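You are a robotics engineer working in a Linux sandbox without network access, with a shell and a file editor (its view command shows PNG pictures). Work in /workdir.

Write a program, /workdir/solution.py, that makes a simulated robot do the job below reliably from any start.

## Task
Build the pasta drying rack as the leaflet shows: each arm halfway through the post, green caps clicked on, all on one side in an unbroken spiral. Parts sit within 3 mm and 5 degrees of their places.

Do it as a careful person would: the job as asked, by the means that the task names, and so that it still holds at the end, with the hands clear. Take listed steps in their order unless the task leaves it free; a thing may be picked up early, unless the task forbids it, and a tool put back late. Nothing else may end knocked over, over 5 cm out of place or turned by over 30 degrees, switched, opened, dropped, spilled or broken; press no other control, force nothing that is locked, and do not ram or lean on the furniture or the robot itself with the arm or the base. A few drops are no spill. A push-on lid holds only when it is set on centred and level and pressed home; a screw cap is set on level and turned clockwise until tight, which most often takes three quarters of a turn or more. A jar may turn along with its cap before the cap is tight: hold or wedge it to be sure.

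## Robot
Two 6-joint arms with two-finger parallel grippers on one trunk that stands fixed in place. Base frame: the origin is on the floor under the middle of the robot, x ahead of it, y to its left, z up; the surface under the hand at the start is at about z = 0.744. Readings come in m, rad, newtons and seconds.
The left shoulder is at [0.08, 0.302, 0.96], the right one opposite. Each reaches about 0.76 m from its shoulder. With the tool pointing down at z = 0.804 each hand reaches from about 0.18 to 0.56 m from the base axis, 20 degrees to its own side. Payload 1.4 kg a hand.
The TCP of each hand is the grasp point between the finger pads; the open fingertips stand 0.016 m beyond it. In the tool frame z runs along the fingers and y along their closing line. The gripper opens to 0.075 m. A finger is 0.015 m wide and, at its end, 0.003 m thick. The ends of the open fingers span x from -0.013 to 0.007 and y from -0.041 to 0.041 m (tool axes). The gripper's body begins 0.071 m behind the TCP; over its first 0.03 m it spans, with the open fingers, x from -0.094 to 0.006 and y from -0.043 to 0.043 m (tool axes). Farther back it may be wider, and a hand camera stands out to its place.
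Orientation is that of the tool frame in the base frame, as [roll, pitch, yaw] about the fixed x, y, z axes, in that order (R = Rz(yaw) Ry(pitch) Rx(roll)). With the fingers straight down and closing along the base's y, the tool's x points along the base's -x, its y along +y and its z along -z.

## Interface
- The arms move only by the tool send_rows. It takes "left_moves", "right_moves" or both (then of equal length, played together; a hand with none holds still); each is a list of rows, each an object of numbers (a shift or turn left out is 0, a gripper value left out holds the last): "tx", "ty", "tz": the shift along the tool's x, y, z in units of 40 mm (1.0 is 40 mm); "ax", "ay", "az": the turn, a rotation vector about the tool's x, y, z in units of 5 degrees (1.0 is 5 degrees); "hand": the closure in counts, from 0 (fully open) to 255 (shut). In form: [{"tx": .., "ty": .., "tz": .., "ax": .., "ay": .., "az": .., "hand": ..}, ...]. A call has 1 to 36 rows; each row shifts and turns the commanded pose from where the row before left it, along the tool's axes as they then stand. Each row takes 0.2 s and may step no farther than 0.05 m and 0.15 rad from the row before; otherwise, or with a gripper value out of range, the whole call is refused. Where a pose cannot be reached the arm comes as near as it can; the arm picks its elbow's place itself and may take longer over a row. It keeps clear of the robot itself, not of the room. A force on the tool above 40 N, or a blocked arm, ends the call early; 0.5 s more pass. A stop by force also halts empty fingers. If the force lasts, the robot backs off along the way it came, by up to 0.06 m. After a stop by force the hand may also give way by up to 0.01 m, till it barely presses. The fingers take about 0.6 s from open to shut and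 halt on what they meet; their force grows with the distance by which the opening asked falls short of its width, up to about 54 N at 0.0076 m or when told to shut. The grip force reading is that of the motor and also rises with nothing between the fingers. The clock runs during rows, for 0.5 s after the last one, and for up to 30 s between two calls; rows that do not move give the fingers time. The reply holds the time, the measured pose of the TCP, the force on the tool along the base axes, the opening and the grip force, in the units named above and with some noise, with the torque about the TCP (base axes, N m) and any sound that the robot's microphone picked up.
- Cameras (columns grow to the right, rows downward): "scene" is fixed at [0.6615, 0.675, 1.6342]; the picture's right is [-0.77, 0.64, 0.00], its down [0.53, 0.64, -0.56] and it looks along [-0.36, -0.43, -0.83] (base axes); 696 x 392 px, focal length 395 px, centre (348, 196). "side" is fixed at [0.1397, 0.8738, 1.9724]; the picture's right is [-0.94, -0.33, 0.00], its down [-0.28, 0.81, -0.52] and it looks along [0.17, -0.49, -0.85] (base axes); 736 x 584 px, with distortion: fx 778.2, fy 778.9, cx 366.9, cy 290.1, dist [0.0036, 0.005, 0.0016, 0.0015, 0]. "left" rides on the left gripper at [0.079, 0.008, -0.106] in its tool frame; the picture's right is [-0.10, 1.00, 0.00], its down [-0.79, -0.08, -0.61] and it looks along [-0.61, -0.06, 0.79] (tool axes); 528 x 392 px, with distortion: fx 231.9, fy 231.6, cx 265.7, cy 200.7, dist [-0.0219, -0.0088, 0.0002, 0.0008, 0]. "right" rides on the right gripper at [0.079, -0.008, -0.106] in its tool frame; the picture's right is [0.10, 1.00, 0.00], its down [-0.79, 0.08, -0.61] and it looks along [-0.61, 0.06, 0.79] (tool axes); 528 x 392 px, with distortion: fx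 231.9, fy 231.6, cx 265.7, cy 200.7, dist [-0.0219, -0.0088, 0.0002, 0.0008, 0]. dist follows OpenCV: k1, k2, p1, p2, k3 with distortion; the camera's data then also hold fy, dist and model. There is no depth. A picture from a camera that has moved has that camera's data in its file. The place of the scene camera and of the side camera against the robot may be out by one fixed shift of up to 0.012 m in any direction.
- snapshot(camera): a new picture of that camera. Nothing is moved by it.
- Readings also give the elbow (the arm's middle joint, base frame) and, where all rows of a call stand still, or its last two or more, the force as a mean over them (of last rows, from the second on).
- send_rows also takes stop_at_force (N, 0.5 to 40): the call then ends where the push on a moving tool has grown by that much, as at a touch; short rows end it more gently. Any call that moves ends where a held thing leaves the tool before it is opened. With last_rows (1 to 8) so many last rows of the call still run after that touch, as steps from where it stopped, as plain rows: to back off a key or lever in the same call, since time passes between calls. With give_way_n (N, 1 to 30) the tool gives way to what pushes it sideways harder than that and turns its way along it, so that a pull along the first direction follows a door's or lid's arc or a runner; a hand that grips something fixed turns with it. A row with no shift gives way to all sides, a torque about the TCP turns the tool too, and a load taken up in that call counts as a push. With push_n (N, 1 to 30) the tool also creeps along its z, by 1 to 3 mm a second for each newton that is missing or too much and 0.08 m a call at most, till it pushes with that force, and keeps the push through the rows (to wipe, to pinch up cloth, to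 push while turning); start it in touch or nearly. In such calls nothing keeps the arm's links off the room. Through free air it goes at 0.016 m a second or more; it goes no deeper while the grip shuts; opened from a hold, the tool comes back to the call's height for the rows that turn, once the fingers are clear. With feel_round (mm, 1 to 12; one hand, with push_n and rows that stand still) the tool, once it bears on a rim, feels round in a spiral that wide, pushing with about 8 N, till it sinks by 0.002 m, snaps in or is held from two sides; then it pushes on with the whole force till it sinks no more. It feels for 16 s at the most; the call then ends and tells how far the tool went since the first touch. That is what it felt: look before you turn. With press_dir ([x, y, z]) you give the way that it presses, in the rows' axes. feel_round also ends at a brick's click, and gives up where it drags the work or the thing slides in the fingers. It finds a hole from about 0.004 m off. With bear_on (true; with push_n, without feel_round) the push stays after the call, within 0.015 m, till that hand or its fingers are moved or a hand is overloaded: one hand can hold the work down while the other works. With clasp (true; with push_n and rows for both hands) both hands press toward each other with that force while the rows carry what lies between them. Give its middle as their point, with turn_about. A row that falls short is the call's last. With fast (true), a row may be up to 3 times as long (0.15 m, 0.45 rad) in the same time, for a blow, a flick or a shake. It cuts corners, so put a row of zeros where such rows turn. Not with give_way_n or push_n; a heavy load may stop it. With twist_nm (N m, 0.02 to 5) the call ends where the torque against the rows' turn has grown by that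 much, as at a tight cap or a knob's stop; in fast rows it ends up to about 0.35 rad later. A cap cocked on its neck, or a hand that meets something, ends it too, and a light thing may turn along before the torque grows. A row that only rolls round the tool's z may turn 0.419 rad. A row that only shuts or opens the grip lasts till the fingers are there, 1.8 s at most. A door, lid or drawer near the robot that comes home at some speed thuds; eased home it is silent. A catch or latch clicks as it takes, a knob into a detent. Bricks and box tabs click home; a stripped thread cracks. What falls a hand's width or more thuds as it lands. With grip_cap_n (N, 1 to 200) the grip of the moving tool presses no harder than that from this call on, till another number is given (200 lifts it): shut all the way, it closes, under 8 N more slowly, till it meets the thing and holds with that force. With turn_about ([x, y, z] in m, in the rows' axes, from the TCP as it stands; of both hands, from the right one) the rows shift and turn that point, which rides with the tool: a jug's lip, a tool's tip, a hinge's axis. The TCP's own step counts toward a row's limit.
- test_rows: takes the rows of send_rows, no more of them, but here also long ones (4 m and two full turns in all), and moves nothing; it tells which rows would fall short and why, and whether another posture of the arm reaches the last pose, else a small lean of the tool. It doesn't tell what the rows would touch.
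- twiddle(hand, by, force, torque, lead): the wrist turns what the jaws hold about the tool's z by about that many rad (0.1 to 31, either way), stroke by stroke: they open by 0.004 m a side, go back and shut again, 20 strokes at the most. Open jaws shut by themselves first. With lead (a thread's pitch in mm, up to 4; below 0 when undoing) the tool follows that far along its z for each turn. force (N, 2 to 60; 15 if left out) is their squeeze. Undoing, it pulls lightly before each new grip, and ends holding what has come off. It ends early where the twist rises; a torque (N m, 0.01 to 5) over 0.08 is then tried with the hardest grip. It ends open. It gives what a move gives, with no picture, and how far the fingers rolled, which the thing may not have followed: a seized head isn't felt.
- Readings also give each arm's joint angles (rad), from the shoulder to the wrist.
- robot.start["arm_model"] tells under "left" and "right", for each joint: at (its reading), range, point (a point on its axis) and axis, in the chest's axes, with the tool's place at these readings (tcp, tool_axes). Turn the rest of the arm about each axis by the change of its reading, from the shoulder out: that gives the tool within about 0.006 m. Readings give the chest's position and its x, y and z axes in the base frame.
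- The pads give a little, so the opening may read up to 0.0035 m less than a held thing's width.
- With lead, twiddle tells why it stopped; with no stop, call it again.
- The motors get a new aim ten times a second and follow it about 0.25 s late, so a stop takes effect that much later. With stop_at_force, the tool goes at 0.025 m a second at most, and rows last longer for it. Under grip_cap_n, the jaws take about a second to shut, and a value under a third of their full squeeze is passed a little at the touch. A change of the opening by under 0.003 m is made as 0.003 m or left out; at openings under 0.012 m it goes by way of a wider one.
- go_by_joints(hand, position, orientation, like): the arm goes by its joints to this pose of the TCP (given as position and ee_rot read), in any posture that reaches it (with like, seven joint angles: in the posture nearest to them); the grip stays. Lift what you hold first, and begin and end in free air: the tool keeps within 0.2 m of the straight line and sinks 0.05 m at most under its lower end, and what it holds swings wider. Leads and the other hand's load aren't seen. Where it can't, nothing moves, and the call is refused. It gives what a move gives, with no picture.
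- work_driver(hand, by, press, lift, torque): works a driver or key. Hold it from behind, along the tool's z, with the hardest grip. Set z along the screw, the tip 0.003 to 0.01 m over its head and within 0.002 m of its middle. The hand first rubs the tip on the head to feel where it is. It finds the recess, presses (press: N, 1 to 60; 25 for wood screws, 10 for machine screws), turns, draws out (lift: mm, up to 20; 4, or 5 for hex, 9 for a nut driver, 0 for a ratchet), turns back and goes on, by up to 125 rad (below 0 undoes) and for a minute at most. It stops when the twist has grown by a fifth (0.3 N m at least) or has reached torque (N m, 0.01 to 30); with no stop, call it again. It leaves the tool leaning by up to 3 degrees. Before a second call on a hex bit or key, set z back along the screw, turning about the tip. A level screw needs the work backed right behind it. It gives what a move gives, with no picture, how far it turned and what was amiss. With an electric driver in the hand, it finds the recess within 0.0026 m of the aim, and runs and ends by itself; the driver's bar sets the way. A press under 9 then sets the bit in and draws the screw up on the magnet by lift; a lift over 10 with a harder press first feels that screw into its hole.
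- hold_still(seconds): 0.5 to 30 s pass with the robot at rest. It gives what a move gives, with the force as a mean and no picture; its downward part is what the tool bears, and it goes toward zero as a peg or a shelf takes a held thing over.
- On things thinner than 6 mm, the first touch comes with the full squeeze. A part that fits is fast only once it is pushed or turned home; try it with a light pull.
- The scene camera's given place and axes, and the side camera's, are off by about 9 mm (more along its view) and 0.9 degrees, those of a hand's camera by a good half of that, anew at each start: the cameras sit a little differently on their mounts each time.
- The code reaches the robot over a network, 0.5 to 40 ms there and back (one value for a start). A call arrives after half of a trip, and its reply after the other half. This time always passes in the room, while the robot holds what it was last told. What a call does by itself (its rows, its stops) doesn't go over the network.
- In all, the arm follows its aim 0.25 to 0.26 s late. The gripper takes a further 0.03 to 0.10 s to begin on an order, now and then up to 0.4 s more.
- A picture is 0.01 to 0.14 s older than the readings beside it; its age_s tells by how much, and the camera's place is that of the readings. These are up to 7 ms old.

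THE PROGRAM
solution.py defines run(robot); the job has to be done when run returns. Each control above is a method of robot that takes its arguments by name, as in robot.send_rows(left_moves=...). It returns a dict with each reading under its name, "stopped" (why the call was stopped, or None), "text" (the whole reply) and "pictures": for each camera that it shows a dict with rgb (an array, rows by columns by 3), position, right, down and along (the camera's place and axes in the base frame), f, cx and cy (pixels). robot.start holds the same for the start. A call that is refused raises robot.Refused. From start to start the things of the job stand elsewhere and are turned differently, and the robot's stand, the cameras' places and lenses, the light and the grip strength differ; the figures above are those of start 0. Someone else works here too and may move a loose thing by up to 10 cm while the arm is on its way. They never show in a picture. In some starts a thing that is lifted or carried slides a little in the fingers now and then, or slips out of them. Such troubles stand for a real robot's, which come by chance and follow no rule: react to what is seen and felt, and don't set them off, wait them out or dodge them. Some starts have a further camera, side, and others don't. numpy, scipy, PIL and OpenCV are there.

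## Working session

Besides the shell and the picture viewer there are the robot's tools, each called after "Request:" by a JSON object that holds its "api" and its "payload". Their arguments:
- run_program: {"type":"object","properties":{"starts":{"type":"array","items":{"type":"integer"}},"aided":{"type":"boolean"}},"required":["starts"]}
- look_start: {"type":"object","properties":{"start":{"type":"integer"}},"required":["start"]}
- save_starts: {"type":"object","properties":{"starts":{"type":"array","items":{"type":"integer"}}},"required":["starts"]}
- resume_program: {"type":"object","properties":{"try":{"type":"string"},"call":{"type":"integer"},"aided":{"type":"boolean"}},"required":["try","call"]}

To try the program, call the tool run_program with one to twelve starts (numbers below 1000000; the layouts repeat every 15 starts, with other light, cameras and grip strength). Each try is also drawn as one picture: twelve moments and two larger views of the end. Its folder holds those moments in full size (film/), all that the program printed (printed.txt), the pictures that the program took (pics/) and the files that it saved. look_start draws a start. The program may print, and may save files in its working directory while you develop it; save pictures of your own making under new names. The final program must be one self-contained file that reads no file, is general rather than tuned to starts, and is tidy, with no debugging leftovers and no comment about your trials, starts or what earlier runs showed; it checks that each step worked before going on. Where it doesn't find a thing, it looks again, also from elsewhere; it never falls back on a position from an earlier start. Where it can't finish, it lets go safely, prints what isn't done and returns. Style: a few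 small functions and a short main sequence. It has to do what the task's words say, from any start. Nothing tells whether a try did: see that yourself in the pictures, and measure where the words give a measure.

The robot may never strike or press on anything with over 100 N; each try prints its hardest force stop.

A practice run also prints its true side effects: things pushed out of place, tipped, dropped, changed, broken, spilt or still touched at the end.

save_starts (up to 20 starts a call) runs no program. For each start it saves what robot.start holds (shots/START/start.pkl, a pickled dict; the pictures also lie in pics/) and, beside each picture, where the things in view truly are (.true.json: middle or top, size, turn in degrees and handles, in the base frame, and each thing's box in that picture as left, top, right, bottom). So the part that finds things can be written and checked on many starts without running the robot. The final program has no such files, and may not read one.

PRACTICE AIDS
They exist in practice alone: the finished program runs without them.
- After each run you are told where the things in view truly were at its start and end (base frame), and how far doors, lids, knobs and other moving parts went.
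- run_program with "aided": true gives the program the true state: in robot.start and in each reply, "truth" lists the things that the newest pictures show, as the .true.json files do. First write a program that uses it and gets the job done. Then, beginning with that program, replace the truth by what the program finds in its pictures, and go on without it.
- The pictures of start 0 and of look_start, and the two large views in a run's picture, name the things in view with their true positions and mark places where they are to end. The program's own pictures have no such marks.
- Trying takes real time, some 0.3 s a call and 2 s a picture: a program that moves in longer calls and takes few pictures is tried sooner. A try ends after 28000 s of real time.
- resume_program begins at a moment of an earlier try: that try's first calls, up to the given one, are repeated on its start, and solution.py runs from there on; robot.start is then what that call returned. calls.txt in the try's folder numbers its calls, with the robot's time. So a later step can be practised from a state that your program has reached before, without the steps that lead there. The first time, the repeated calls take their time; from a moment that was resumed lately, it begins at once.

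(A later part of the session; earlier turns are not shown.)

```bash
cd /workdir && cat src/h_*.py src/i_*.py src/j_*.py
```

```text
# ---------------------------------------------------------------- the survey

def end_for_end(stances):
    return [pose(turn=turn * Z) @ stance for stance in stances for turn in (0, np.pi)]


def lying_post(height, rolls):
    return end_for_end([pose(height * MM * Z) @ LYING @ pose((TENON_LENGTH - POST_TOP) / 2 * MM * Z, roll * DEG * Z)
                        for roll in rolls])


HALF_TURN = np.arange(0, 180, 4) * DEG
AS_LAID_OUT = {"arm rest": (end_for_end([pose()]), HALF_TURN),
               "base": ([pose(BASE_THICK * MM * Z)], HALF_TURN[:23]),
               "post": (lying_post(33, (0, 90)), HALF_TURN),
               **dict.fromkeys(CAPS, ([pose(CAP_HALF * MM * Z)], [0]))}
SIDE = {LEFT: 1, RIGHT: -1}
LOOKOUTS = [(0, 0.27, 1.08, 72), (-25, 0.4, 1.1, 60), (10, 0.42, 1.08, 62), (-40, 0.3, 1.04, 80),
            (30, 0.28, 1.04, 80), (-10, 0.48, 1.02, 66)]


def lookout(hand, outward, reach, height, pitch):
    """A tool pose high over the table, turned outward from straight ahead."""
    yaw = SIDE[hand] * outward * DEG
    return tool_pose(FOOT[hand][:3, 3] * [1, 1, 0] + [reach * np.cos(yaw), reach * np.sin(yaw), height], yaw, pitch * DEG)


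def park(rig, *hands):
    for hand in hands:
        rig.travel(hand, lookout(hand, 20, 0.23, 1.06, 76))


def missing(world, names):
    return [name for name in names if world[name][0, 3] < -1]


def loose_things(world):
    return {name: stances for name, stances in AS_LAID_OUT.items() if world.frames[name].parent == "table" and world.parts(name)}


def study(rig, picture, wanted):
    """Sets a picture's camera by the things already known, then looks in it for the missing ones."""
    world = rig.world
    shares = fit(world, picture, world.parts())
    camera_set = max(shares.values(), default=0) >= 0.5
    for name in wanted:
        parts, steep = world.parts(name), unit(world[picture.camera][:3, 3] - world[name][:3, 3])[2] > 0.6
        if camera_set and steep and np.mean([shares.get(part, 1) for part in parts]) < 0.4 and in_view(world, picture, parts[0]) > 0.7:
            LOG('   forget', name)  # DEV
            world.put(name, "table", NOWHERE)
    for name in missing(world, wanted):
        if name not in CAPS or name == missing(world, CAPS)[0]:
            camera_set |= find(world, picture, name, *wanted[name])
    if camera_set:
        rig.terrain.add(world, picture)


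def survey(rig, wanted, least_views=0):
    """Looks from more and more places until the wanted things are found."""
    park(rig, *HANDS)
    for camera in sorted(rig.casts, key=lambda camera: (camera in HANDS, camera)):
        study(rig, rig.picture(camera), wanted)
    for count, (place, hand) in enumerate(itertools.product(LOOKOUTS, HANDS)):
        if count >= least_views and not missing(rig.world, wanted):
            return
        if rig.space(hand).merit(lookout(hand, *place)) > 0.01:
            rig.travel(hand, lookout(hand, *place))
            study(rig, rig.picture(hand), wanted)
    if missing(rig.world, wanted):
        raise Setback("not found: " + ", ".join(missing(rig.world, wanted)))
# ---------------------------------------------------------------- taking and letting go

OPENING, POST_OPENING = 0.044, 0.068
OTHER = {LEFT: RIGHT, RIGHT: LEFT}


def opening(name):
    return POST_OPENING if name == "post" else OPENING


def best_of(options, merit, what, enough=0.02):
    """The option with the most merit beyond its cost; options come as (cost, option)."""
    best, best_value = None, -np.inf
    for cost, option in sorted(options, key=lambda pair: pair[0]):
        if enough - cost <= best_value:
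            break
        value = min(merit(option), enough)
        if value > 0.003 and value - cost > best_value:
            best, best_value = option, value - cost
            note = round(value / MM), round(cost / MM)  # DEV
    if best is None:
        raise NoWay("no way to " + what)
    LOG('  best', what, note)  # DEV
    return best


def best_roll(space, poses, what, enough=0.02):
    """The roll of a round thing, in degrees, that makes the tool poses which depend on it easiest."""
    rolls = [(-0.004 * leeway(space.limb.angles(poses(roll)[0])), roll) for roll in range(0, 360, 10)]
    return best_of(rolls, lambda roll: space.merit(*poses(roll)), what, enough)


def rod_grasp(along, pitch, roll, pinch=PINCH / 2):
    """A tool pose, in a rod's frame, that pinches it so far along it, leaning toward its far end."""
    return pose(along * MM * Z, roll * DEG * Z) @ pose(turn=pitch * DEG * Y) @ pose(-pinch)


def from_the_top(T):
    """The roll, in degrees, with which a grasp comes down on a rod that has this pose."""
    return heading(-T[2, :2]) / DEG


def holding(world, hand, name, grasp):
    """The world as it would be with this thing in the hand."""
    world = world.copy()
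    world.put(name, hand, inv(grasp))
    return world


def tool_for(world, hand, name, wanted):
    """The tool pose that gives the thing in the hand the wanted pose."""
    return wanted @ inv(world[name]) @ world[hand]


def later_space(rig, hand, world, width=OPENING):
    """The room for the open hand, leaving aside its load and the other arm, which will make way."""
    return rig.space(hand, world=world, width=width, without=[*world.parts(hand), *world.bodies(OTHER[hand] + " foot")])


def picking_merit(space, T):
    return space.merit(raised(T, 0.008), backed(T), raised(T))


def take_hold(rig, hand, name, grasp):
    """Shuts the fingers on a thing, looking on the way whether it is still in its place."""
    world = rig.world
    rig.grip(hand, opening(name))
    for moved in (2, 1):
        rig.travel(hand, backed(world[name] @ grasp))
        rig.check(hand, [name], moved, if_in_view=True)
        if norm(offset(world[hand], backed(world[name] @ grasp))[:3]) < 0.012:
            break
    rig.glide(hand, backed(world[name] @ grasp, 0.025), speed=0.05)
    rig.check(hand, [name], 0.5, if_in_view=True)
    rig.glide(hand, world[name] @ grasp, speed=0.05)
    rig.settle(hand, world[name] @ grasp, world[name] @ grasp, (2, 1, 1.5))
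    if not EMPTY < rig.grip(hand, 0) < (2 * (POST_RADIUS if name == "post" else CAP_RADIUS) + 2) * MM:
        raise Setback(f"the {hand} fingers did not get hold of {name}")


def centre_in_fingers(world, hand, name):
    """Takes in that the pads hold a round thing squarely and midway between them."""
    world.attach(name, hand)
    world.loosen(name, spread((0.7, 2, 0.7), (2, 1, 2)), about=world[hand] @ pose(PINCH))
    held = inv(world[hand]) @ world[name]
    axis = held[:3, 2]
    pinched = held[:3, 3] + axis * ((PINCH - held[:3, 3]) @ axis)
    squared = pose(pinched * [1, 0, 1], np.cross(axis, unit(axis * [1, 0, 1]))) @ pose(-pinched)
    world.constrain(name, hand, world[hand] @ squared @ held, spread((99, 0.3, 99), (0.3, 99, 99)),
                    world[hand] @ pose(pinched, np.arctan2(axis[0], axis[2]) * Y))


def pick(rig, hand, name, grasp):
    """Takes a thing off the table or its rest."""
    take_hold(rig, hand, name, grasp)
    rig.world.frames[name].seat = None
    centre_in_fingers(rig.world, hand, name)
    withdraw(rig, hand, raised(rig.world[hand]))


def withdraw(rig, hand, T):
    rig.limbs[hand].refuge = T
    rig.glide(hand, T)


def let_go(rig, hand):
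    """Eases any push, opens the fingers and draws them back."""
    world, limb, name = rig.world, rig.limbs[hand], rig.held(hand)
    if limb.push[1].any() or not limb.aim_known:
        rig.glide(hand, world[hand], push=TOUCHING)
    if name:
        seat = world.frames[name].seat
        world.attach(name, seat[0] if seat else "table")
        world.unsettle([name], 1.5)
    rig.grip(hand, POST_OPENING if limb.width > 0.03 else OPENING)
    withdraw(rig, hand, backed(world[hand]))


def feel_in(rig, hand, camera, target, entry, tip, depth, force):
    """Dabs the held thing at an opening until it goes in; there its frame tip meets the target's frame entry."""
    world, name = rig.world, rig.held(hand)
    for attempt in range(12):
        aside = 0.7 * np.sqrt(max(attempt - 2, 0)) * np.array([np.cos(2.4 * attempt), np.sin(2.4 * attempt), 0])

        def tool(deep, twist=0):
            place = pose((aside + deep * Z) * MM, twist * DEG * Z)
            return tool_for(world, hand, name, world[target] @ entry @ place @ inv(tip))

        rig.glide(hand, tool(-5))
        rig.check(camera, [name, target], 1.5 if attempt else 0.5)
        rig.settle(hand, tool(-3), world[target] @ entry, (0.8, 0.8, 2))
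        before = offset(world[target] @ entry, world[name] @ tip)  # DEV
        rig.glide(hand, tool(3), push=TOUCHING)
        touch = offset(world[target] @ entry, world[name] @ tip)  # DEV
        push = (world[name] @ tip)[:3, 3], force * (world[target] @ entry)[:3, 2]
        rig.glide(hand, tool(3, 3), tool((3 + depth) / 2, -3), tool(depth), push=push)
        blind = offset(world[target] @ entry, world[name] @ tip)  # DEV
        rig.check(camera, [name, target], 3)
        reached = offset(world[target] @ entry, world[name] @ tip)
        LOG('   dab', before[:3] / MM, touch[:3] / MM, blind[:3] / MM, reached / spread(1, 1))  # DEV
        if reached[2] > 3.5 * MM and norm(reached[:2]) < 6 * MM:
            return
    raise Setback(f"{name} and {target} did not go together")


def hand_over(rig, giver, grasp):
    """Passes a rod from one hand to the other, which takes it with this grasp, from whichever side suits."""
    world, name, taker = rig.world, rig.held(giver), OTHER[giver]
    shape, grasps = world.frames[name].shape, {giver: inv(world[name]) @ world[giver], taker: grasp}

    def tool(space, place):
        def poses(roll):
            T = place @ pose(turn=roll * DEG * Z) @ grasps[space.limb.hand]
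            return T, backed(T)
        return poses(best_roll(space, poses, "hand over " + name))[0]

    across = pose(turn=np.sign(grasps[RIGHT][2, 3] - grasps[LEFT][2, 3]) * np.pi / 2 * X)
    across = across @ pose(-(grasps[LEFT][2, 3] + grasps[RIGHT][2, 3]) / 2 * Z)
    places = [(0.01 * (z - x), pose([x, 0, z]) @ across) for x in (0.38, 0.33) for z in (0.95, 1.03, 1.12)]
    park(rig, taker)
    space = rig.space(giver, width=opening(name))
    place = best_of(places, lambda place: Group([(shape, place)]).gap(space.things, 0.06), "hand over " + name, 0.06)
    rig.travel(giver, tool(space, place))
    rig.check(giver, [name], 3)
    take_hold(rig, taker, name, inv(world[name]) @ tool(rig.space(taker, width=opening(name)), world[name]))
    centre_in_fingers(world, taker, name)
    let_go(rig, giver)
    park(rig, giver)


def bare_places(rig, name, stance, near, barred=False):
    """Poses, with their costs, in which a thing can rest on a bare part of the table near a point."""
    world = rig.world
    busy = grown(footprint(world.bodies("table").values()) | ~rig.terrain.bare, 0.025) | barred
    spots = GRID[::4, ::4][~busy[::4, ::4]]
    places = [(0.03 * norm(spot - near), world["table"] @ pose([*spot, 0], turn * DEG * Z) @ stance)
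              for spot in spots[np.argsort(norm(spots - near, axis=1))[:300]] for turn in range(0, 360, 15)]
    return [(cost, T) for cost, T in places if not busy[cells(apply(T, world.frames[name].shape.points))].any()]


def put_down(rig, hand, places):
    """Sets the held thing down in the best of these places."""
    world, limb, name = rig.world, rig.limbs[hand], rig.held(hand)
    space, grasp = rig.space(hand, width=opening(name), without=[name]), inv(world[name]) @ world[hand]
    places = [(cost + 0.002 * np.abs(limb.angles(place @ grasp)[4:]).sum(), place) for cost, place in places]
    place = best_of(places, lambda place: picking_merit(space, place @ grasp), "put down " + name, 0.007)
    rig.travel(hand, tool_for(world, hand, name, raised(place)))
    rig.check(hand, [name], 3)
    rig.glide(hand, tool_for(world, hand, name, raised(place, 0.008)))
    rig.glide(hand, tool_for(world, hand, name, raised(place, -0.003)), speed=0.02, push=TOUCHING)
    rests = inv(world["table"]) @ place
    rests[:2, 3] = world[name][:2, 3]
    world.put(name, "table", rests)
    let_go(rig, hand)
    rig.check(hand, [name], 4)
# ---------------------------------------------------------------- the post

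POST_PINCH = np.array([-0.004, 0, -0.001])
TENON_TIP = pose(-TENON_LENGTH * MM * Z, np.pi * X)
PLAY_IN_SOCKET = spread((0.4, 0.4, 0.5), (0.8, 0.8, 2))
RACK_RADIUS = np.sqrt(2) * BASE_HALF * MM
HANDY_SPOT, HANDY_HEADING = np.array([0.48, 0.01]), 78 * DEG


def hole(k):
    """The pose that arm k is to have in the post's frame."""
    return pose(HOLE_HEIGHTS[k] * MM * Z, HOLE_TURNS[k] * Z) @ LYING


def hole_heading(post, k):
    return heading((post @ hole(k))[:3, 2])


def over_socket(quarter, gap=-TENON_LENGTH):
    return pose((TENON_LENGTH + gap) * MM * Z, quarter * np.pi / 2 * Z)


def seating_poses(world, grasp, quarter):
    over, home = (world["base"] @ over_socket(quarter, gap) @ grasp for gap in (25, -TENON_LENGTH))
    return over, home, backed(home)


def seating_merit(rig, hand, grasp):
    room = later_space(rig, hand, holding(rig.world, hand, "post", grasp), POST_OPENING)
    return max(room.merit(*seating_poses(rig.world, grasp, quarter)) for quarter in range(4))


def take_post(rig):
    """Takes the post, if it can be done with a grasp that can also seat it."""
    world, spaces = rig.world, {hand: rig.space(hand, width=POST_OPENING) for hand in HANDS}

    def merit_now(option):
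        return picking_merit(spaces[option[0]], world["post"] @ option[1])

    def merit(option):
        return merit_now(option) > 0 and min(merit_now(option), seating_merit(rig, *option) - 0.004)

    options = [((abs(along - 140) + abs(pitch - 95) + 50 * (hand == RIGHT)) * 1e-4,
                (hand, rod_grasp(along, pitch, from_the_top(world["post"]), POST_PINCH)))
               for hand in HANDS for along in (100, 115, 130, 145, 160) for pitch in range(45, 121, 5)]
    world.loosen("post", spread(0, 3 * Z))
    try:
        hand, grasp = best_of(options, merit, "take the post", 0.012)
    except NoWay:
        hand, grasp = best_of(options, merit_now, "take the post", 0.012)
    pick(rig, hand, "post", grasp)


def seat_post(rig, hand):
    world, room, watcher = rig.world, later_space(rig, hand, rig.world, POST_OPENING), OTHER[hand]
    grasp = inv(world["post"]) @ world[hand]
    quarters = [(0.005 * abs(wrap(hole_heading(world["base"] @ over_socket(quarter), 0) - HANDY_HEADING, np.pi)), quarter)
                for quarter in range(4)]
    quarter = best_of(quarters, lambda quarter: room.merit(*seating_poses(world, grasp, quarter)), "seat the post", 0.03)

    def tool(gap):
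        return tool_for(world, hand, "post", world["base"] @ over_socket(quarter, gap))

    rig.travel(hand, tool(25))
    rig.check(hand, ["post"], 4)
    eyes, way = [], rig.space(hand).swept(*seating_poses(world, grasp, quarter))
    for gap in (10, 6):
        eyes = [rig.look_from(watcher, "post", [TENON_TIP[:3, 3]], pitches=(22, 35, 50), earlier=eyes, reserved=way)]
        rig.check(watcher, ["base", "post"], 0.3)
        rig.glide(hand, tool(gap))
    feel_in(rig, hand, watcher, "base", over_socket(quarter, 0) @ TENON_TIP, TENON_TIP, depth=3, force=2.5)
    for force in (0, 10, 0):
        rig.glide(hand, tool(-TENON_LENGTH), speed=0.04, push=(apply(world[hand], POST_PINCH), -force * Z))
    quarter += 2 * (not -35 * DEG < hole_heading(world["post"], 0) < 145 * DEG)
    world.put("post", "base", over_socket(quarter), PLAY_IN_SOCKET)
    world.seat("post", "base", over_socket(quarter), PLAY_IN_SOCKET)
    let_go(rig, hand)
    world.loosen("post", spread(4 * Z, 0))
    fit(world, rig.picture(watcher), ["base", "post"])
    LOG('post miss', offset(over_socket(quarter), world.frames["post"].local) / spread(1, 1))  # DEV


def mount_post(rig):
    """Seats the post; a hand that cannot do so with the grasp that it has passes it to the other."""
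    world = rig.world
    if "post" in world.on("table"):
        take_post(rig)
    for _ in range(3):
        hand = world.frames["post"].parent
        if hand in HANDS:
            grasp = inv(world["post"]) @ world[hand]
            if seating_merit(rig, hand, grasp) > 0.004:
                seat_post(rig, hand)
            else:
                hand_over(rig, hand, rod_grasp(*((125, 92) if grasp[2, 3] > 0.18 else (240, 115)), 0, POST_PINCH))
    if "post" not in world.on("base"):
        raise Setback("the post is not in the base")
    park(rig, RIGHT)


def work_spot(rig):
    """The nearest place between the arms where the rack has room to turn."""
    world = rig.world
    others = [body for name, body in world.bodies("table").items() if name not in CAPS + ["post"] + world.parts("base")]
    room = distance_to(footprint(others) | (rig.terrain.height > 0.03)) - RACK_RADIUS
    cost = np.maximum(norm(GRID - HANDY_SPOT, axis=2), 0.04) + 0.3 * norm(GRID - world["base"][:2, 3], axis=2)
    cost += 8 * np.maximum(0.012 - room, 0) + 8 * np.maximum(0.115 - rig.terrain.inland, 0)
    LOG('spot', GRID.reshape(-1, 2)[cost.argmin()] / MM, round(room.flat[cost.argmin()] / MM), round(rig.terrain.inland.flat[cost.argmin()] / MM))  # DEV
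    return GRID.reshape(-1, 2)[cost.argmin()]


def racks_ground(rig):
    """The cells that the base slides over, and those that the finished rack screens from the left arm."""
    way = hull(footprint([(BASE, pose([*share * (rig.spot - rig.world["base"][:2, 3]), 0]) @ rig.world["base"])
                          for share in (0, 1)]))
    rays, rack = GRID - FOOT[LEFT][:2, 3], rig.spot - FOOT[LEFT][:2, 3]
    nearest = unit(rays) * np.clip(unit(rays) @ rack, 0, norm(rays, axis=2))[..., None]
    return grown(way, 0.025) | (norm(nearest - rack, axis=2) < 0.19)


def hold_post(rig, *shifts):
    """Grips the standing post low down, in a way that allows for these shifts."""
    world, space = rig.world, rig.space(LEFT, width=POST_OPENING)
    free = rig.space(LEFT, width=POST_OPENING, without=world.parts("base"))

    def merit(grasp):
        T = world["post"] @ grasp
        later = [free.merit(pose(shift) @ T, pose(shift) @ backed(T)) for shift in shifts]
        return min([space.merit(T, backed(T, 0.025), backed(T)), *later])

    facing = heading(apply(inv(world["post"]), FOOT[LEFT][:3, 3])) / DEG + 180
    grasps = [(along * 1e-4 + abs(aside) * 4e-5, rod_grasp(along, 90 + pitch, facing + aside, POST_PINCH))
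              for along, pitch in ((45, 35), (60, 28), (80, 20), (100, 12)) for aside in range(-60, 61, 15)]
    take_hold(rig, LEFT, "post", best_of(grasps, merit, "hold the post", 0.014))


def slide_rack(rig):
    """Slides the rack by its post to where both hands can work on it."""
    world = rig.world
    if norm(rig.spot - world["base"][:2, 3]) < 0.012:
        return
    hold_post(rig, np.r_[rig.spot - world["base"][:2, 3], 0])
    for _ in range(4):
        way, pinch = np.r_[rig.spot - world["base"][:2, 3], 0], apply(world[LEFT], POST_PINCH)
        LOG('slide', way / MM)  # DEV
        if norm(way) < 0.008:
            break
        rig.glide(LEFT, pose(way) @ world[LEFT], speed=0.06, push=(pinch, 8 * unit(way)))
        rig.glide(LEFT, world[LEFT], push=TOUCHING)
        move_rack(world, apply(world[LEFT], POST_PINCH) - pinch, 0)
        rig.check(LEFT, ["post", "base"], 5)
    let_go(rig, LEFT)
    rig.check(LEFT, ["post", "base"], 2)


def move_rack(world, shift, turn):
    """Takes in that the rack has slid and turned on the table."""
    frame = world.frames["base"]
    frame.local, world.known = pose(shift * (X + Y)) @ frame.local @ pose(turn=turn * Z), {}
    return world
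```

```bash
cd /workdir && cat src/k_*.py src/l_*.py
```

```text
# ---------------------------------------------------------------- holding arms, turning the rack

HEAD, TAIL = -1, 1
CAP_SEAT = ARM_END - CAP_HALF
TURNING_FORCE = 4.0


def end_grasps(world, arm, end):
    """Grasps of one end of an arm, with their costs."""
    flip = pose(turn=np.pi * X * (end == TAIL))
    along = CAP_SEAT if end == HEAD or world.on(arm) else ARM_TIP - 12
    top = from_the_top(world[arm] @ flip)
    return [((abs(roll) + 2 * abs(pitch - 55)) * 3e-5, flip @ rod_grasp(-along, pitch, top + roll))
            for pitch in range(25, 101, 15) for roll in range(-105, 106, 15)]


def holding_merit(space, T):
    return space.merit(T, backed(T))


def hold_end(rig, hand, arm, end, grasp=None):
    world, space = rig.world, rig.space(hand, width=OPENING)
    if grasp is None:
        grasp = best_of(end_grasps(world, arm, end), lambda grasp: holding_merit(space, world[arm] @ grasp),
                        "hold " + arm, 0.011)
    name = world.on(arm)[0] if end == TAIL and world.on(arm) else arm
    take_hold(rig, hand, name, inv(world[name]) @ world[arm] @ grasp)


def off_centre(world, arm):
    """How far an arm has gone beyond the middle of its hole."""
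    return offset(world["post"] @ world.frames[arm].seat[1], world[arm])[2]


def centre_and_let_go(rig, hand, arm, moved):
    """Slides the arm that a hand has hold of to the middle of its hole, while the other hand watches."""
    world, watcher = rig.world, OTHER[hand]
    rig.look_from(watcher, arm, [-0.07 * Z, 0.135 * Z], distances=(0.25, 0.3), pitches=(20, 35, 50),
                  reserved=rig.space(hand).swept(backed(world[hand])))
    rig.check(watcher, [arm, "post"], moved)
    world.attach(arm, hand)
    for attempt in range(6):
        LOG('  centre', round(off_centre(world, arm) / MM, 1))  # DEV
        if abs(off_centre(world, arm)) < (0.7 + 0.1 * attempt) * MM:
            break
        rig.settle(hand, pose(-off_centre(world, arm) * world[arm][:3, 2]) @ world[hand], world[arm], (4, 4, 0.5))
        rig.check(watcher, [arm, "post"])
    let_go(rig, hand)
    rig.check(watcher, [arm, "post"])
    LOG('  centre end', round(off_centre(world, arm) / MM, 1))  # DEV


def plan_stroke(rig, turn):
    """The most of a turn that can be done at once: its angle, the arm, the left hand's end and both grasps."""
    world, count = rig.world, int(abs(turn) / (10 * DEG)) + 1
    stages = [move_rack(world.copy(), 0, turn * i / count) for i in range(count + 1)]
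    spaces = {hand: [later_space(rig, hand, stage) for stage in stages] for hand in HANDS}

    def share(hand, arm, grasp):
        merits = (holding_merit(space, stage[arm] @ grasp) for space, stage in zip(spaces[hand], stages))
        return (len(list(itertools.takewhile(lambda merit: merit > 0.01, merits))) - 1) / count

    def start(arm, end):
        return np.sign(turn) * wrap(heading(end * world[arm][:3, 2]) - np.pi / 2)

    strokes, ideal = [], -min(abs(turn) / 2, 40 * DEG)
    for arm, end in sorted(itertools.product(world.on("post"), (HEAD, TAIL)), key=lambda lever: abs(start(*lever) - ideal))[:3]:
        most = min(1, (75 * DEG - start(arm, end)) / abs(turn))
        with contextlib.suppress(NoWay):
            grasps = {hand: best_of(end_grasps(world, arm, end * SIDE[hand]), functools.partial(share, hand, arm),
                                    "turn the rack", most) for hand in HANDS}
            strokes.append((turn * min(most, *(share(hand, arm, grasps[hand]) for hand in HANDS)), arm, end, grasps))
            if strokes[-1][0] == turn:
                break
    if not strokes:
        raise NoWay("no way to turn the rack")
    return max(strokes, key=lambda stroke: abs(stroke[0]))


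def swing(rig, turn, force):
    """Both hands, on the ends of an arm, go round the post and push along their way; gives how far they got."""
    world, paths, pushes = rig.world, {}, {}
    before = np.array([apply(world[hand], PINCH / 2) for hand in HANDS])
    post, rows = world["post"][:3, 3], int(abs(turn) / (3.5 * DEG)) + 2
    for hand, pinch in zip(HANDS, before):
        path = rig.limbs[hand].line([pose(post, turn * (i + 1) / rows * Z) @ pose(-post) @ world[hand] for i in range(rows)])
        paths[hand] = [piece[-1] for piece in np.split(path, rows)]
        pushes[hand] = pinch, force * np.cross(Z, unit((pinch - post) * (X + Y)))
    rig.follow(paths, pushes)
    after = np.array([apply(world[hand], PINCH / 2) for hand in HANDS])
    turned = wrap(heading(after[0] - after[1]) - heading(before[0] - before[1]))
    move_rack(world, np.mean(after - before, axis=0), turned)
    LOG('  swing', round(turn / DEG, 1), round(turned / DEG, 1), np.mean(after - before, axis=0) / MM)  # DEV
    return turned


def turn_rack(rig, k, direction):
    """Turns the rack, with a hand on each end of an arm, until hole k points this way."""
    world = rig.world
    for tolerance in (4, 10, 10, 12, 12):
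        turn = wrap(direction - hole_heading(world["post"], k))
        LOG('turn', round(turn / DEG))  # DEV
        if abs(turn) < tolerance * DEG:
            return
        stroke, arm, end, grasps = plan_stroke(rig, turn)
        park(rig, RIGHT)
        for hand in HANDS:
            hold_end(rig, hand, arm, end * SIDE[hand], grasps[hand])
        slack = 3 * DEG * np.sign(stroke)
        left = stroke + slack
        for force in TURNING_FORCE * np.array([1, 1.3, 1.6]):
            if left / slack > 1:
                left -= swing(rig, left, force * np.sign(stroke))
        swing(rig, -slack, 0)
        let_go(rig, LEFT)
        centre_and_let_go(rig, RIGHT, arm, moved=5)
        park(rig, LEFT)
    raise Setback("the rack did not turn")


def facing(rig, k, window, directions, plan):
    """Makes a plan for work at hole k; the rack is turned first if the hole points badly or there is none."""
    if not rig.threaded:
        return plan()
    if not window[0] < hole_heading(rig.world["post"], k) / DEG < window[1]:
        turn_rack(rig, k, directions[0] * DEG)
    for direction in directions[1:]:
        with contextlib.suppress(NoWay):
            return plan()
        turn_rack(rig, k, direction * DEG)
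    return plan()


# ---------------------------------------------------------------- threading arms

TIP = pose(ARM_TIP * MM * Z)
THROUGH = ARM_TIP + POST_RADIUS
PLAY_IN_HOLE = spread((0.4, 0.4, 100), (1, 1, 1000))
ROLLS = sorted(range(-105, 106, 15), key=abs)
ARM_HOLDS = [(abs(pitch - 65) * 1e-4 + (along + CAP_SEAT) * 2e-4, (along, pitch))
             for along in (-CAP_SEAT, -62) for pitch in range(40, 101, 5)]


def in_hole(k, depth, roll):
    return hole(k) @ pose((depth - THROUGH) * MM * Z, roll * DEG * Z)


def upright_roll(world, arm):
    """The roll in its hole with which the hand that holds an arm is right above it."""
    return -heading((inv(world[arm]) @ world[RIGHT])[:3, 2]) / DEG


def threading_poses(world, arm, k, roll):
    poses = [tool_for(world, RIGHT, arm, world["post"] @ in_hole(k, depth, roll)) for depth in (-25, 70, THROUGH)]
    return poses + [backed(poses[-1])]


def threading_merit(rig, room, arm, k, grasp):
    later = holding(rig.world, RIGHT, arm, grasp)
    return max(room.merit(*threading_poses(later, arm, k, roll)) for roll in ROLLS)


def plan_arm(rig, k):
    """The loose arm, and the grasp, that suit hole k best."""
    world, space = rig.world, later_space(rig, RIGHT, rig.world)
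    loose = sorted(set(ARMS) - set(rig.threaded.values()), key=lambda arm: norm(world[arm][:2, 3] - rig.spot))
    later_merit = functools.cache(lambda *hold: threading_merit(rig, space, loose[0], k, rod_grasp(*hold, 0)))

    def grasp(arm, along, pitch):
        return rod_grasp(along, pitch, from_the_top(world[arm]))

    def merit(option):
        return min(2 * picking_merit(space, world[option[0]] @ grasp(*option)), later_merit(*option[1:]))

    options = [(cost + 0.001 * i, (arm, *hold)) for i, arm in enumerate(loose) for cost, hold in ARM_HOLDS]
    option = best_of(options, merit, "take an arm", 0.016)
    return option[0], grasp(*option)


def thread_arm(rig, k):
    world, arm, room = rig.world, rig.held(RIGHT), later_space(rig, RIGHT, rig.world)
    roll = best_of([(abs(roll) * 5e-5, upright_roll(world, arm) + roll) for roll in ROLLS],
                   lambda roll: room.merit(*threading_poses(world, arm, k, roll)), "thread " + arm, 0.03)

    def tool(depth):
        return tool_for(world, RIGHT, arm, world["post"] @ in_hole(k, depth, roll))

    park(rig, LEFT)
    rig.travel(RIGHT, tool(-25))
    rig.check(RIGHT, [arm], 3)
    eyes, way = [], rig.space(RIGHT).swept(*threading_poses(world, arm, k, roll))
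    for depth in (-12, -8):
        eyes = [rig.look_from(LEFT, arm, [TIP[:3, 3], 0.8 * TIP[:3, 3]], earlier=eyes, reserved=way)]
        rig.check(LEFT, ["post", arm], 0.2)
        rig.glide(RIGHT, tool(depth))
    feel_in(rig, RIGHT, LEFT, "post", in_hole(k, 0.5, roll) @ TIP, TIP, depth=11, force=0.5)
    for depth in (25, 50, 85, 120, THROUGH):
        rig.glide(RIGHT, tool(depth), speed=0.05, push=TOUCHING)
        rig.check(LEFT, ["post", arm], 2)
        miss = offset(world["post"] @ in_hole(k, depth, roll), world[arm])
        LOG('  thread', depth, miss / spread(1, 1))  # DEV
        if norm(miss[:3]) > 0.012:
            raise Setback(arm + " is stuck on its way through the post")
    world.seat(arm, "post", in_hole(k, THROUGH, roll), PLAY_IN_HOLE)
    rig.threaded[k] = arm
    let_go(rig, RIGHT)
    rig.check(LEFT, ["post", arm])
# ---------------------------------------------------------------- caps

MOUTH = pose(-CAP_HALF * MM * Z, np.pi * X)
CAP_DEPTH = ARM_TIP + CAP_HALF - CAP_SEAT
PLAY_ON_ARM = spread((0.1, 0.1, 0.3), (0.3, 0.3, 1000))


def on_tip(depth, roll):
    return pose((ARM_TIP + CAP_HALF - depth) * MM * Z, roll * DEG * Z)


def capping_poses(arm_pose, grasp, roll):
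    near, home = (arm_pose @ on_tip(depth, roll) @ grasp for depth in (-30, CAP_DEPTH))
    return near, home, backed(home)


def cap_grasps(world, cap, hand=LEFT):
    """Grasps of a cap that stands on the table, with their costs."""
    at = world[cap][:3, 3]
    yaw = heading(at - FOOT[hand][:3, 3])
    return [(abs(pitch - 70) * 1e-4 + abs(aside) * 4e-5,
             inv(world[cap]) @ tool_pose(at + 0.001 * Z, yaw + aside * DEG, pitch * DEG) @ pose(-PINCH))
            for pitch in (110, 95, 80, 70, 60, 50, 44, 38) for aside in (0, -25, 25, -50, 50, -75, 75)]


def loose_caps(world):
    return [cap for cap in CAPS if cap in world.on("table")]


def plan_cap(rig, arm):
    """The loose cap, and the grasp, that suit an arm best."""
    world, space = rig.world, later_space(rig, LEFT, rig.world)

    def merit(option):
        cap, grasp = option
        now = 2 * picking_merit(space, world[cap] @ grasp)
        return now > 0 and min(now, max(space.merit(*capping_poses(world[arm], grasp, roll)) for roll in range(0, 360, 15)) + 0.004)

    options = [(cost, (cap, grasp)) for cap in loose_caps(world) for cost, grasp in cap_grasps(world, cap)]
    return best_of(options, merit, "take a cap", 0.015)


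def squeeze(rig, arm, force):
    """Both hands push toward each other along an arm."""
    tip, along = (rig.world[arm] @ TIP)[:3, 3], rig.world[arm][:3, 2]
    rig.follow({hand: [limb.wanted] * 3 for hand, limb in rig.limbs.items()},
               {hand: (tip, -SIDE[hand] * force * along) for hand in HANDS})


def press_cap(rig, arm):
    """Presses the cap in the left hand onto an arm, which the right hand holds against it, until it clicks."""
    world, cap, room = rig.world, rig.held(LEFT), later_space(rig, LEFT, rig.world)
    grasp = inv(world[cap]) @ world[LEFT]
    roll = best_roll(room, functools.partial(capping_poses, world[arm], grasp), "put on " + cap)

    def tool(depth):
        return tool_for(world, LEFT, cap, world[arm] @ on_tip(depth, roll))

    rig.travel(LEFT, tool(-30))
    hold_end(rig, RIGHT, arm, HEAD)
    world.attach(arm, RIGHT)
    world.loosen(arm, spread(0.7, (0.4, 0.4, 0)))
    rig.check(LEFT, [cap], 3)
    rig.check(RIGHT, [])
    rig.glide(LEFT, tool(-12))
    CHECKPOINT(rig, f'cap{arm[-1]}_lined')  # DEV
    rig.clicked = False
    feel_in(rig, LEFT, LEFT, arm, on_tip(0, roll) @ MOUTH, MOUTH, depth=10, force=0.5)
    rig.glide(LEFT, tool(CAP_DEPTH), push=TOUCHING)
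    for force in range(6, 43, 6):
        if not rig.clicked:
            squeeze(rig, arm, force)
            LOG('  squeeze', force, offset(world[arm], world[cap])[:3] / MM, rig.reply['left_ft_force'], rig.reply['right_ft_force'])  # DEV
    squeeze(rig, arm, 0)
    if not rig.clicked:
        raise Setback(cap + " did not click on")
    world.put(cap, arm, on_tip(CAP_DEPTH, 0))
    world.seat(cap, arm, on_tip(CAP_DEPTH, 0), PLAY_ON_ARM)
    let_go(rig, LEFT)
    rig.check(LEFT, [cap], 3)
    centre_and_let_go(rig, RIGHT, arm, moved=2)


def mount_cap(rig, k):
    arm = rig.threaded[k]
    if not rig.world.on(arm):
        if not rig.held(LEFT):
            pick(rig, LEFT, *facing(rig, k, (70, 125), (107 if k % 3 else 87, 100), lambda: plan_cap(rig, arm)))
        press_cap(rig, arm)


# ---------------------------------------------------------------- bringing the caps to hand

CAP_PLACE, CAP_REACH = np.array([0.52, 0.36]), 0.65
STANDING = pose(CAP_HALF * MM * Z)
RAKE_GRASP = pose(turn=np.pi * X) @ rod_grasp(12 - ARM_TIP, 55, 0)


def handy_ground(rig):
    return (norm(GRID - FOOT[LEFT][:2, 3], axis=2) < CAP_REACH) & ~racks_ground(rig)


def awkward_caps(rig):
    """The caps that are far out or in the rack's way, nearest first."""
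    caps = [cap for cap in loose_caps(rig.world) if not handy_ground(rig)[cells(rig.world[cap][:3, 3])]]
    return sorted(caps, key=lambda cap: norm(rig.world[cap][:3, 3] - FOOT[LEFT][:3, 3]))


def moving_grasp(rig, hand, cap):
    """A grasp with which this hand can take a cap, if there is one."""
    space = later_space(rig, hand, rig.world)
    with contextlib.suppress(NoWay):
        return best_of(cap_grasps(rig.world, cap, hand), lambda grasp: 2 * picking_merit(space, rig.world[cap] @ grasp),
                       "move " + cap, 0.015)
    return None


def gather_caps(rig):
    """Sets awkward caps down in handy places; those that only the right hand can take go by way of the base."""
    world = rig.world
    for cap in [*world.on(LEFT), *world.on(RIGHT), *awkward_caps(rig)]:
        for hand in (LEFT, RIGHT, LEFT):
            if cap in awkward_caps(rig) and not rig.held(hand) and (grasp := moving_grasp(rig, hand, cap)) is not None:
                park(rig, OTHER[hand])
                pick(rig, hand, cap, grasp)
            if rig.held(LEFT) in CAPS:
                put_down(rig, LEFT, bare_places(rig, rig.held(LEFT), STANDING, CAP_PLACE, racks_ground(rig)))
            if rig.held(RIGHT) in CAPS:
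                put_down(rig, RIGHT, [(0, world["base"] @ pose(0.065 * side, turn * DEG * Z) @ STANDING)
                                      for side in [max((X, Y, -X, -Y), key=lambda side: side @ world["base"][1, :3])]
                                      for turn in range(0, 360, 15)])


def way_to_go(rig):
    """For each cell, how far a cap has to slide from there, round what is in the way, to handy ground."""
    things = footprint(body for name, body in rig.world.bodies("table").items() if name not in CAPS)
    free = ~grown(things, 0.02) & (rig.terrain.height < 0.03) & (rig.terrain.inland > 0.02)
    reached, way = handy_ground(rig) & free, np.zeros(free.shape)
    for _ in range(40):
        way += 0.01 * ~reached
        reached = grown(reached, 0.012) & free
    return way


def rake(rig, cap):
    """Draws a cap nearer with the arm in the left hand, whose head slides on the table and serves as a hook."""
    world, arm, at, way = rig.world, rig.held(LEFT), rig.world[cap][:3, 3], way_to_go(rig)
    whole, sweeping, hand_alone = rig.space(LEFT), rig.space(LEFT, without=CAPS), rig.space(LEFT, without=[arm])

    def beside(slant):
        return pose(at, (heading(at - FOOT[LEFT][:3, 3]) + slant * DEG) * Z)

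    def pull(slant, angle, length):
        return beside(slant)[:3, :3] @ [-np.sin(angle * DEG), np.sign(slant) * np.cos(angle * DEG), 0] * length * MM

    def tool(slant, roll, shift):
        laid = pose(turn=-87.5 * DEG * Y) @ pose(0.102 * Z, roll * DEG * Z)
        return tool_for(world, LEFT, arm, pose(shift - pull(slant, 0, ARM_RADIUS + CAP_RADIUS)) @ beside(slant) @ laid)

    @functools.cache
    def starting_merit(slant, roll):
        start = tool(slant, roll, pull(slant, 0, -12) + 0.01 * Z)
        return whole.merit(start, raised(start))

    def merit(option):
        end = raised(tool(*option), 0.01) if starting_merit(*option[:2]) > 0.003 else None
        return end is not None and min(starting_merit(*option[:2]), sweeping.merit(end, raised(end)), hand_alone.merit(end))

    options = []
    for slant, angle, length in itertools.product([*range(-85, -19, 5), *range(20, 86, 5)], (0, 20, 40), (60, 40, 25)):
        track = way[cells(at + np.linspace(0, pull(slant, angle, length), 6))]
        if track[-1] < track[0] >= track.max():
            options += [(0.2 * track[-1] + 3e-5 * abs(angle - 15), (slant, roll, pull(slant, angle, length)))
                        for roll in range(0, 360, 10)]
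    slant, roll, shift = best_of(options, merit, "rake in " + cap, 0.008)
    LOG('rake', slant, roll, at[:2] // MM, shift[:2] // MM)  # DEV
    rig.travel(LEFT, raised(tool(slant, roll, pull(slant, 0, -12))))
    rig.check(LEFT, [arm, cap], 3, if_in_view=True)
    start, touch, end = (tool(slant, roll, step - 0.002 * Z) for step in (pull(slant, 0, -12), 0, shift))
    rig.glide(LEFT, raised(start, 0.027))
    rig.glide(LEFT, start, touch, end, pose(pull(slant, 20, -8)) @ end, speed=0.025, push=TOUCHING)
    withdraw(rig, LEFT, raised(world[LEFT]))
    MOCK_RAKE(rig, cap, shift)  # DEV
    for name in awkward_caps(rig):
        world.put(name, "table", NOWHERE)
    survey(rig, loose_things(world))


def rake_any(rig):
    """Makes one stroke at a cap that the left hand cannot take; tells whether there was one to make."""
    for cap in awkward_caps(rig):
        if moving_grasp(rig, LEFT, cap) is None:
            with contextlib.suppress(NoWay):
                rake(rig, cap)
                return True
    return False


def fetch_far_caps(rig, k):
    """The arm that is meant for hole k first serves the left hand as a rake for caps beyond its reach."""
    gather_caps(rig)
    for _ in range(3):
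        if awkward_caps(rig) and rig.held(RIGHT):
            hand_over(rig, RIGHT, RAKE_GRASP)
        if rig.held(LEFT):
            strokes = next(count for count in itertools.count() if count == 12 or not rake_any(rig))
            merit = functools.partial(threading_merit, rig, later_space(rig, RIGHT, rig.world), rig.held(LEFT), k)
            grasps = [(cost / 2, rod_grasp(*hold, 0)) for cost, hold in ARM_HOLDS]
            hand_over(rig, LEFT, best_of(grasps, merit, "take back the arm"))
            gather_caps(rig)
            if not strokes:
                return
```

```bash
cd /workdir && cat src/m_*.py src/z_*.py dev/harness.py dev/log.sh dev/e dev/build.py dev/all.sh
```

```text
# ---------------------------------------------------------------- the job

def look_around(rig):
    survey(rig, AS_LAID_OUT, least_views=6)
    post = inv(rig.world["table"]) @ rig.world["post"]
    rig.world.put("post rest", "table", pose(apply(post, 0.132 * Z) * [1, 1, 0], heading(post[:3, 2]) * Z))
    park(rig, RIGHT)
    rig.spot = work_spot(rig)


def mount_arm(rig, k):
    LOG('ARM', k, round(hole_heading(rig.world["post"], k) / DEG))  # DEV
    if k not in rig.threaded:
        if rig.held(RIGHT) not in ARMS and rig.held(LEFT) not in ARMS:
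            least = 60 if k + 1 in rig.threaded else 33
            window, directions = (least, 115), (max(least + 14, 47 + 30 * (k % 3)), 70, 90)
            pick(rig, RIGHT, *facing(rig, k, window, directions, lambda: plan_arm(rig, k)))
        fetch_far_caps(rig, k)
        thread_arm(rig, k)
    park(rig, LEFT)


def mount_first_arm(rig):
    """The rack cannot be turned until it has an arm, so that goes into the lowest hole that points a handy way."""
    mount_arm(rig, next((k for k in (0, 1) if hole_heading(rig.world["post"], k) > 33 * DEG), 2))


def true_up(rig):
    """Looks the rack over from both sides and slides back any arm that is off centre."""
    world = rig.world
    for _ in range(3):
        for hand, moved in zip(HANDS, (2, 0.1)):
            for tier in ((0, 1, 2), (3, 4, 5)):
                ends = [apply(hole(k), end * ARM_END * MM * Z) for k in tier for end in (HEAD, TAIL)]
                rig.look_from(hand, "post", ends, distances=(0.27, 0.32, 0.37), pitches=(10, 20, 30, 42))
                rig.check(hand, [rig.threaded[k] for k in tier], moved)
            park(rig, hand)
        LOG('off', np.array([off_centre(world, arm) for arm in ARMS]) / MM)  # DEV
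        astray = [arm for arm in ARMS if abs(off_centre(world, arm)) > 1.5 * MM]
        if not astray:
            return
        for arm in astray:
            for hand, end in sorted(itertools.product(HANDS, (HEAD, TAIL)),
                                    key=lambda way: norm(apply(world[arm], way[1] * 0.13 * Z) - FOOT[way[0]][:3, 3])):
                with contextlib.suppress(NoWay):
                    hold_end(rig, hand, arm, end)
                    centre_and_let_go(rig, hand, arm, moved=1)
                    park(rig, *HANDS)
                    break
    raise Setback("not all arms are halfway through")


def recover(rig):
    """Frees the hands from whatever they were at, keeping loose parts in them, and looks where things are."""
    for hand, limb in rig.limbs.items():
        name = rig.held(hand)
        if name and limb.width < EMPTY and not rig.world.frames[name].seat:
            rig.world.put(name, "table", NOWHERE)
        if limb.shut and (not rig.held(hand) or rig.world.frames[name].seat):
            let_go(rig, hand)
        elif limb.refuge is not None:
            rig.glide(hand, limb.refuge, push=TOUCHING)
    survey(rig, loose_things(rig.world))


def persist(rig, step, *args):
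    """Does a step; after a setback it looks round and tries again."""
    for attempt in range(TRIES):
        try:
            if attempt:
                recover(rig)
            return step(rig, *args)
        except Setback as setback:
            LOG('SETBACK', setback, __import__('traceback').format_exc().count('') and [f.name for f in __import__('traceback').extract_tb(setback.__traceback__)][1:])  # DEV
            reason = setback
    raise reason


TRIES = 3
STEPS = [(look_around,), (gather_caps,), (mount_post,), (slide_rack,), (mount_first_arm,),
         *((mount_arm, k) for k in (0, 1, 2)), *((mount_cap, k) for k in (2, 1, 0)),
         *((mount_arm, k) for k in (3, 4, 5)), *((mount_cap, k) for k in (5, 4, 3)), (true_up,)]


def run(robot):
    rig = Rig(robot)
    for step, *args in STEPS:
        step(rig, *args)
import sys; sys.path.insert(0, '/workdir/dev')
import harness; harness.install(globals())
"""dev logging for real runs: out.txt, shots.pkl (pictures+world before fit), ck_*.pkl checkpoints; cfg.py chooses steps/resume"""
import pickle,sys,os,time,traceback,numpy as np,cv2,copy,runpy
def install(G):
    G=G['run'].__globals__; globals().update({k:v for k,v in G.items() if k[:2]!='__'})
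    G['run']=lambda robot:run_dev(G,robot)
def short(n): return ''.join(w[0] if not w[-1].isdigit() else w for w in n.split())
def wstate(w): return {n:(f.parent,f.reading,f.local,f.seat) for n,f in w.frames.items()},w.covariance.copy()
def wload(w,st):
    for n,v in st[0].items(): f=w.frames[n]; f.parent,f.reading,f.local=v[:3]; f.seat=v[3] if len(v)>3 else None
    w.covariance=np.array(st[1],float); w.known={}
class Spy:
    def __init__(s,robot): s.r=robot; s.start=robot.start; s.n=0; s.truth=robot.start.get('truth'); s.Refused=robot.Refused; s.t=0
    def __getattr__(s,name):
        def call(**kw):
            r=getattr(s.r,name)(**kw); s.n+=1; s.truth=r.get('truth') or s.truth; s.t=r.get('time_s',s.t)
            if name!='snapshot' and hasattr(s,'rig'): pickle.dump(dict(n=s.n,name=name,kw=kw,r={k:v for k,v in r.items() if k!='pictures'},aim={h:l.aim for h,l in s.rig.limbs.items()}),s.calls); s.calls.flush()
            if name=='snapshot': s.pic=r['pictures'][kw['camera']]; return r
            h=kw.get('hand') or ('left' if 'left_moves' in kw else 'right'); rows=kw.get(h+'_moves',[])
            ex=[l for l in r['text'].split('\n') if l and not l.startswith(('left_','right_','time_s','chest','left joints','right joints'))]
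            print(f"    #{s.n} t{s.t:.0f} {name[:4]} {h[0]} n{len(rows)}",*[k for k in kw if k[-5:]!='moves' and name=='send_rows'],np.array(r[h+'_position'])*1e3,'F',r[h+'_ft_force'],'w',r[h+'_grip_width'],*(['!!',ex] if ex else []),*(['STOP',r['stopped']] if r['stopped'] else []))
            return r
        return call
def errors(w,th,names):
    out=[]
    for n in names:
        T=[t for t in th or [] if t['name'].endswith(n.split()[0])]
        if not T: continue
        c=apply(w[n],w.frames[n].shape.centre); t=min(T,key=lambda t:norm(c-t['centre']))
        if norm(c-t['centre'])<.04 or n in('base','post'): out.append(f"{short(n)}{np.round((c-t['centre'])/MM).astype(int).tolist()}".replace(' ','')+(f"y{t['yaw']:.0f}t{t['tilt']:.0f}" if n in('base','post') else ''))
    return ' '.join(out)
def run_dev(G,robot):
    np.set_printoptions(precision=1,suppress=True,linewidth=200)
    cfg=runpy.run_path('/workdir/dev/cfg.py'); out=sys.stdout; sys.stdout=open('out.txt','w',buffering=1)
    spy=Spy(robot); S=int(os.getcwd().split('start')[-1].split('_')[0]); first=0; cur=[0]; t0=time.time()
    if cfg.get('RESUME'):
        d=os.path.dirname(cfg['RESUME']); st=pickle.load(open(cfg['RESUME'],'rb')); spy.start=pickle.load(open(d+'/start.pkl','rb'))
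    pickle.dump(dict(spy.start),open('start.pkl','wb'))
    rig=spy.rig=Rig(spy); spy.calls=open('calls.pkl','wb'); shots=open('shots.pkl','wb'); G['LOG']=print
    if cfg.get('RESUME'):
        wload(rig.world,st['world']); rig.__dict__.update(st['rig']); rig.terrain.__dict__.update(st['terrain']); first=st['step']; spy.n=st['n']
        for h in HANDS: rig.limbs[h].__dict__.update(st[h])
    def checkpoint(rig,tag):
        st=dict(world=wstate(rig.world),rig={k:v for k,v in rig.__dict__.items() if k not in('robot','world','terrain','limbs')},terrain=rig.terrain.__dict__,step=cur[0],n=spy.n)
        for h in HANDS: st[h]={k:v for k,v in rig.limbs[h].__dict__.items() if k!='world'}
        st['rig']['reply']=dict(rig.reply); pickle.dump(st,open(f'ck_{spy.n}_{tag}.pkl','wb'))
    G['CHECKPOINT']=checkpoint; pic0=Rig.picture; fit0=G['fit']; depth=[0]
    def picture(self,camera):
        p=pic0(self,camera); a,b=wstate(self.world); pickle.dump(dict(n=spy.n,cam=camera,pic=spy.pic,world=(a,b.astype(np.float32)),truth=spy.truth),shots); shots.flush(); return p
    def fit(w,p,names,*a,**k):
        depth[0]+=1
        try: sh=fit0(w,p,names,*a,**k)
        finally: depth[0]-=1
        if w is rig.world and not depth[0]:
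            key=[n for n in sh if w.frames[n].parent in HANDS or n in('base','post')]; sh0=sh; sh={n:v for n,v in sh.items() if n in key or v<.5 or w.rides_on(n,'base')}
            print(f'   see#{spy.n}',p.camera[:5],' '.join(f'{short(n)}:{v*100:.0f}' for n,v in sh.items()),'|',errors(w,spy.truth,key)); sh=sh0
        return sh
    Rig.picture=picture; G['fit']=fit
    try:
        if 'experiment' in cfg: cfg['experiment'](G,rig,spy,S); return
        for i,(step,*args) in list(enumerate(STEPS))[first:cfg.get('LAST')]:
            cur[0]=i; print(f'STEP {i} {step.__name__} {args} call {spy.n} t {spy.t:.0f} real {time.time()-t0:.0f}'); checkpoint(rig,f'step{i}')
            persist(rig,step,*args)
        cur[0]+=1; checkpoint(rig,'end'); print('END',file=out)
    except Exception as e:
        traceback.print_exc(file=sys.stdout); print('FAILED step',cur[0],repr(e)[:150],file=out)
#!/bin/bash
# log.sh RUN FROMSTEP [all]
f=/workdir/runs/$1/out.txt
if [ "$3" = all ]; then sed -n "/STEP $2 /,\$p" $f | grep -v '^  File\|^    [a-z]\|\^\^' | cut -c1-230
else sed -n "/STEP $2 /,\$p" $f | grep -v '^  File\|^    [a-z]\|\^\^\|settle' | awk '!/^    #/ || /!!|STOP/' | cut -c1-230; fi
#!/bin/bash
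# edit script from stdin (kept in tmp/edit.py), then build
[ "$1" = again ] || { echo "import sys; sys.path.insert(0,'/workdir/dev')"; echo "from ed import *"; cat; } > /workdir/tmp/edit.py
rm -rf /workdir/tmp/src_bak; cp -r /workdir/src /workdir/tmp/src_bak
python3 /workdir/tmp/edit.py 2>&1 | tail -4 | cut -c1-300; [ ${PIPESTATUS[0]} = 0 ] || { cp /workdir/tmp/src_bak/* /workdir/src/; exit 1; }
python3 /workdir/dev/build.py && python3 -m py_compile /workdir/solution.py
import glob,sys
final='final' in sys.argv
F=sorted(glob.glob('/workdir/src/*.py'))
lib='\n\n'.join(open(f).read() for f in F if 'dev' not in f.split('/')[-1])
open('/workdir/dev/sol.py','w').write(lib)
if final: open('/workdir/solution.py','w').write(''.join(l for l in lib.splitlines(True) if '# DEV' not in l))
elif 'lib' not in sys.argv: open('/workdir/solution.py','w').write("import os; os.environ['OPENBLAS_NUM_THREADS']='1'; "+lib+open('/workdir/src/z_dev.py').read())
#!/bin/bash
cd /workdir/dev; export OPENBLAS_NUM_THREADS=1
timeout 570 python3 mock.py "${1:-[0,30,1,31,2,32,3,18,4,19,5,35,80,6,21]}" > ../tmp/o1 2>&1 &
timeout 570 python3 mock.py "${2:-[81,7,8,9,10,25,40,11,12,13,28,118,14,29]}" > ../tmp/o2 2>&1; wait; cat ../tmp/o1 ../tmp/o2 | cut -c1-260
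```

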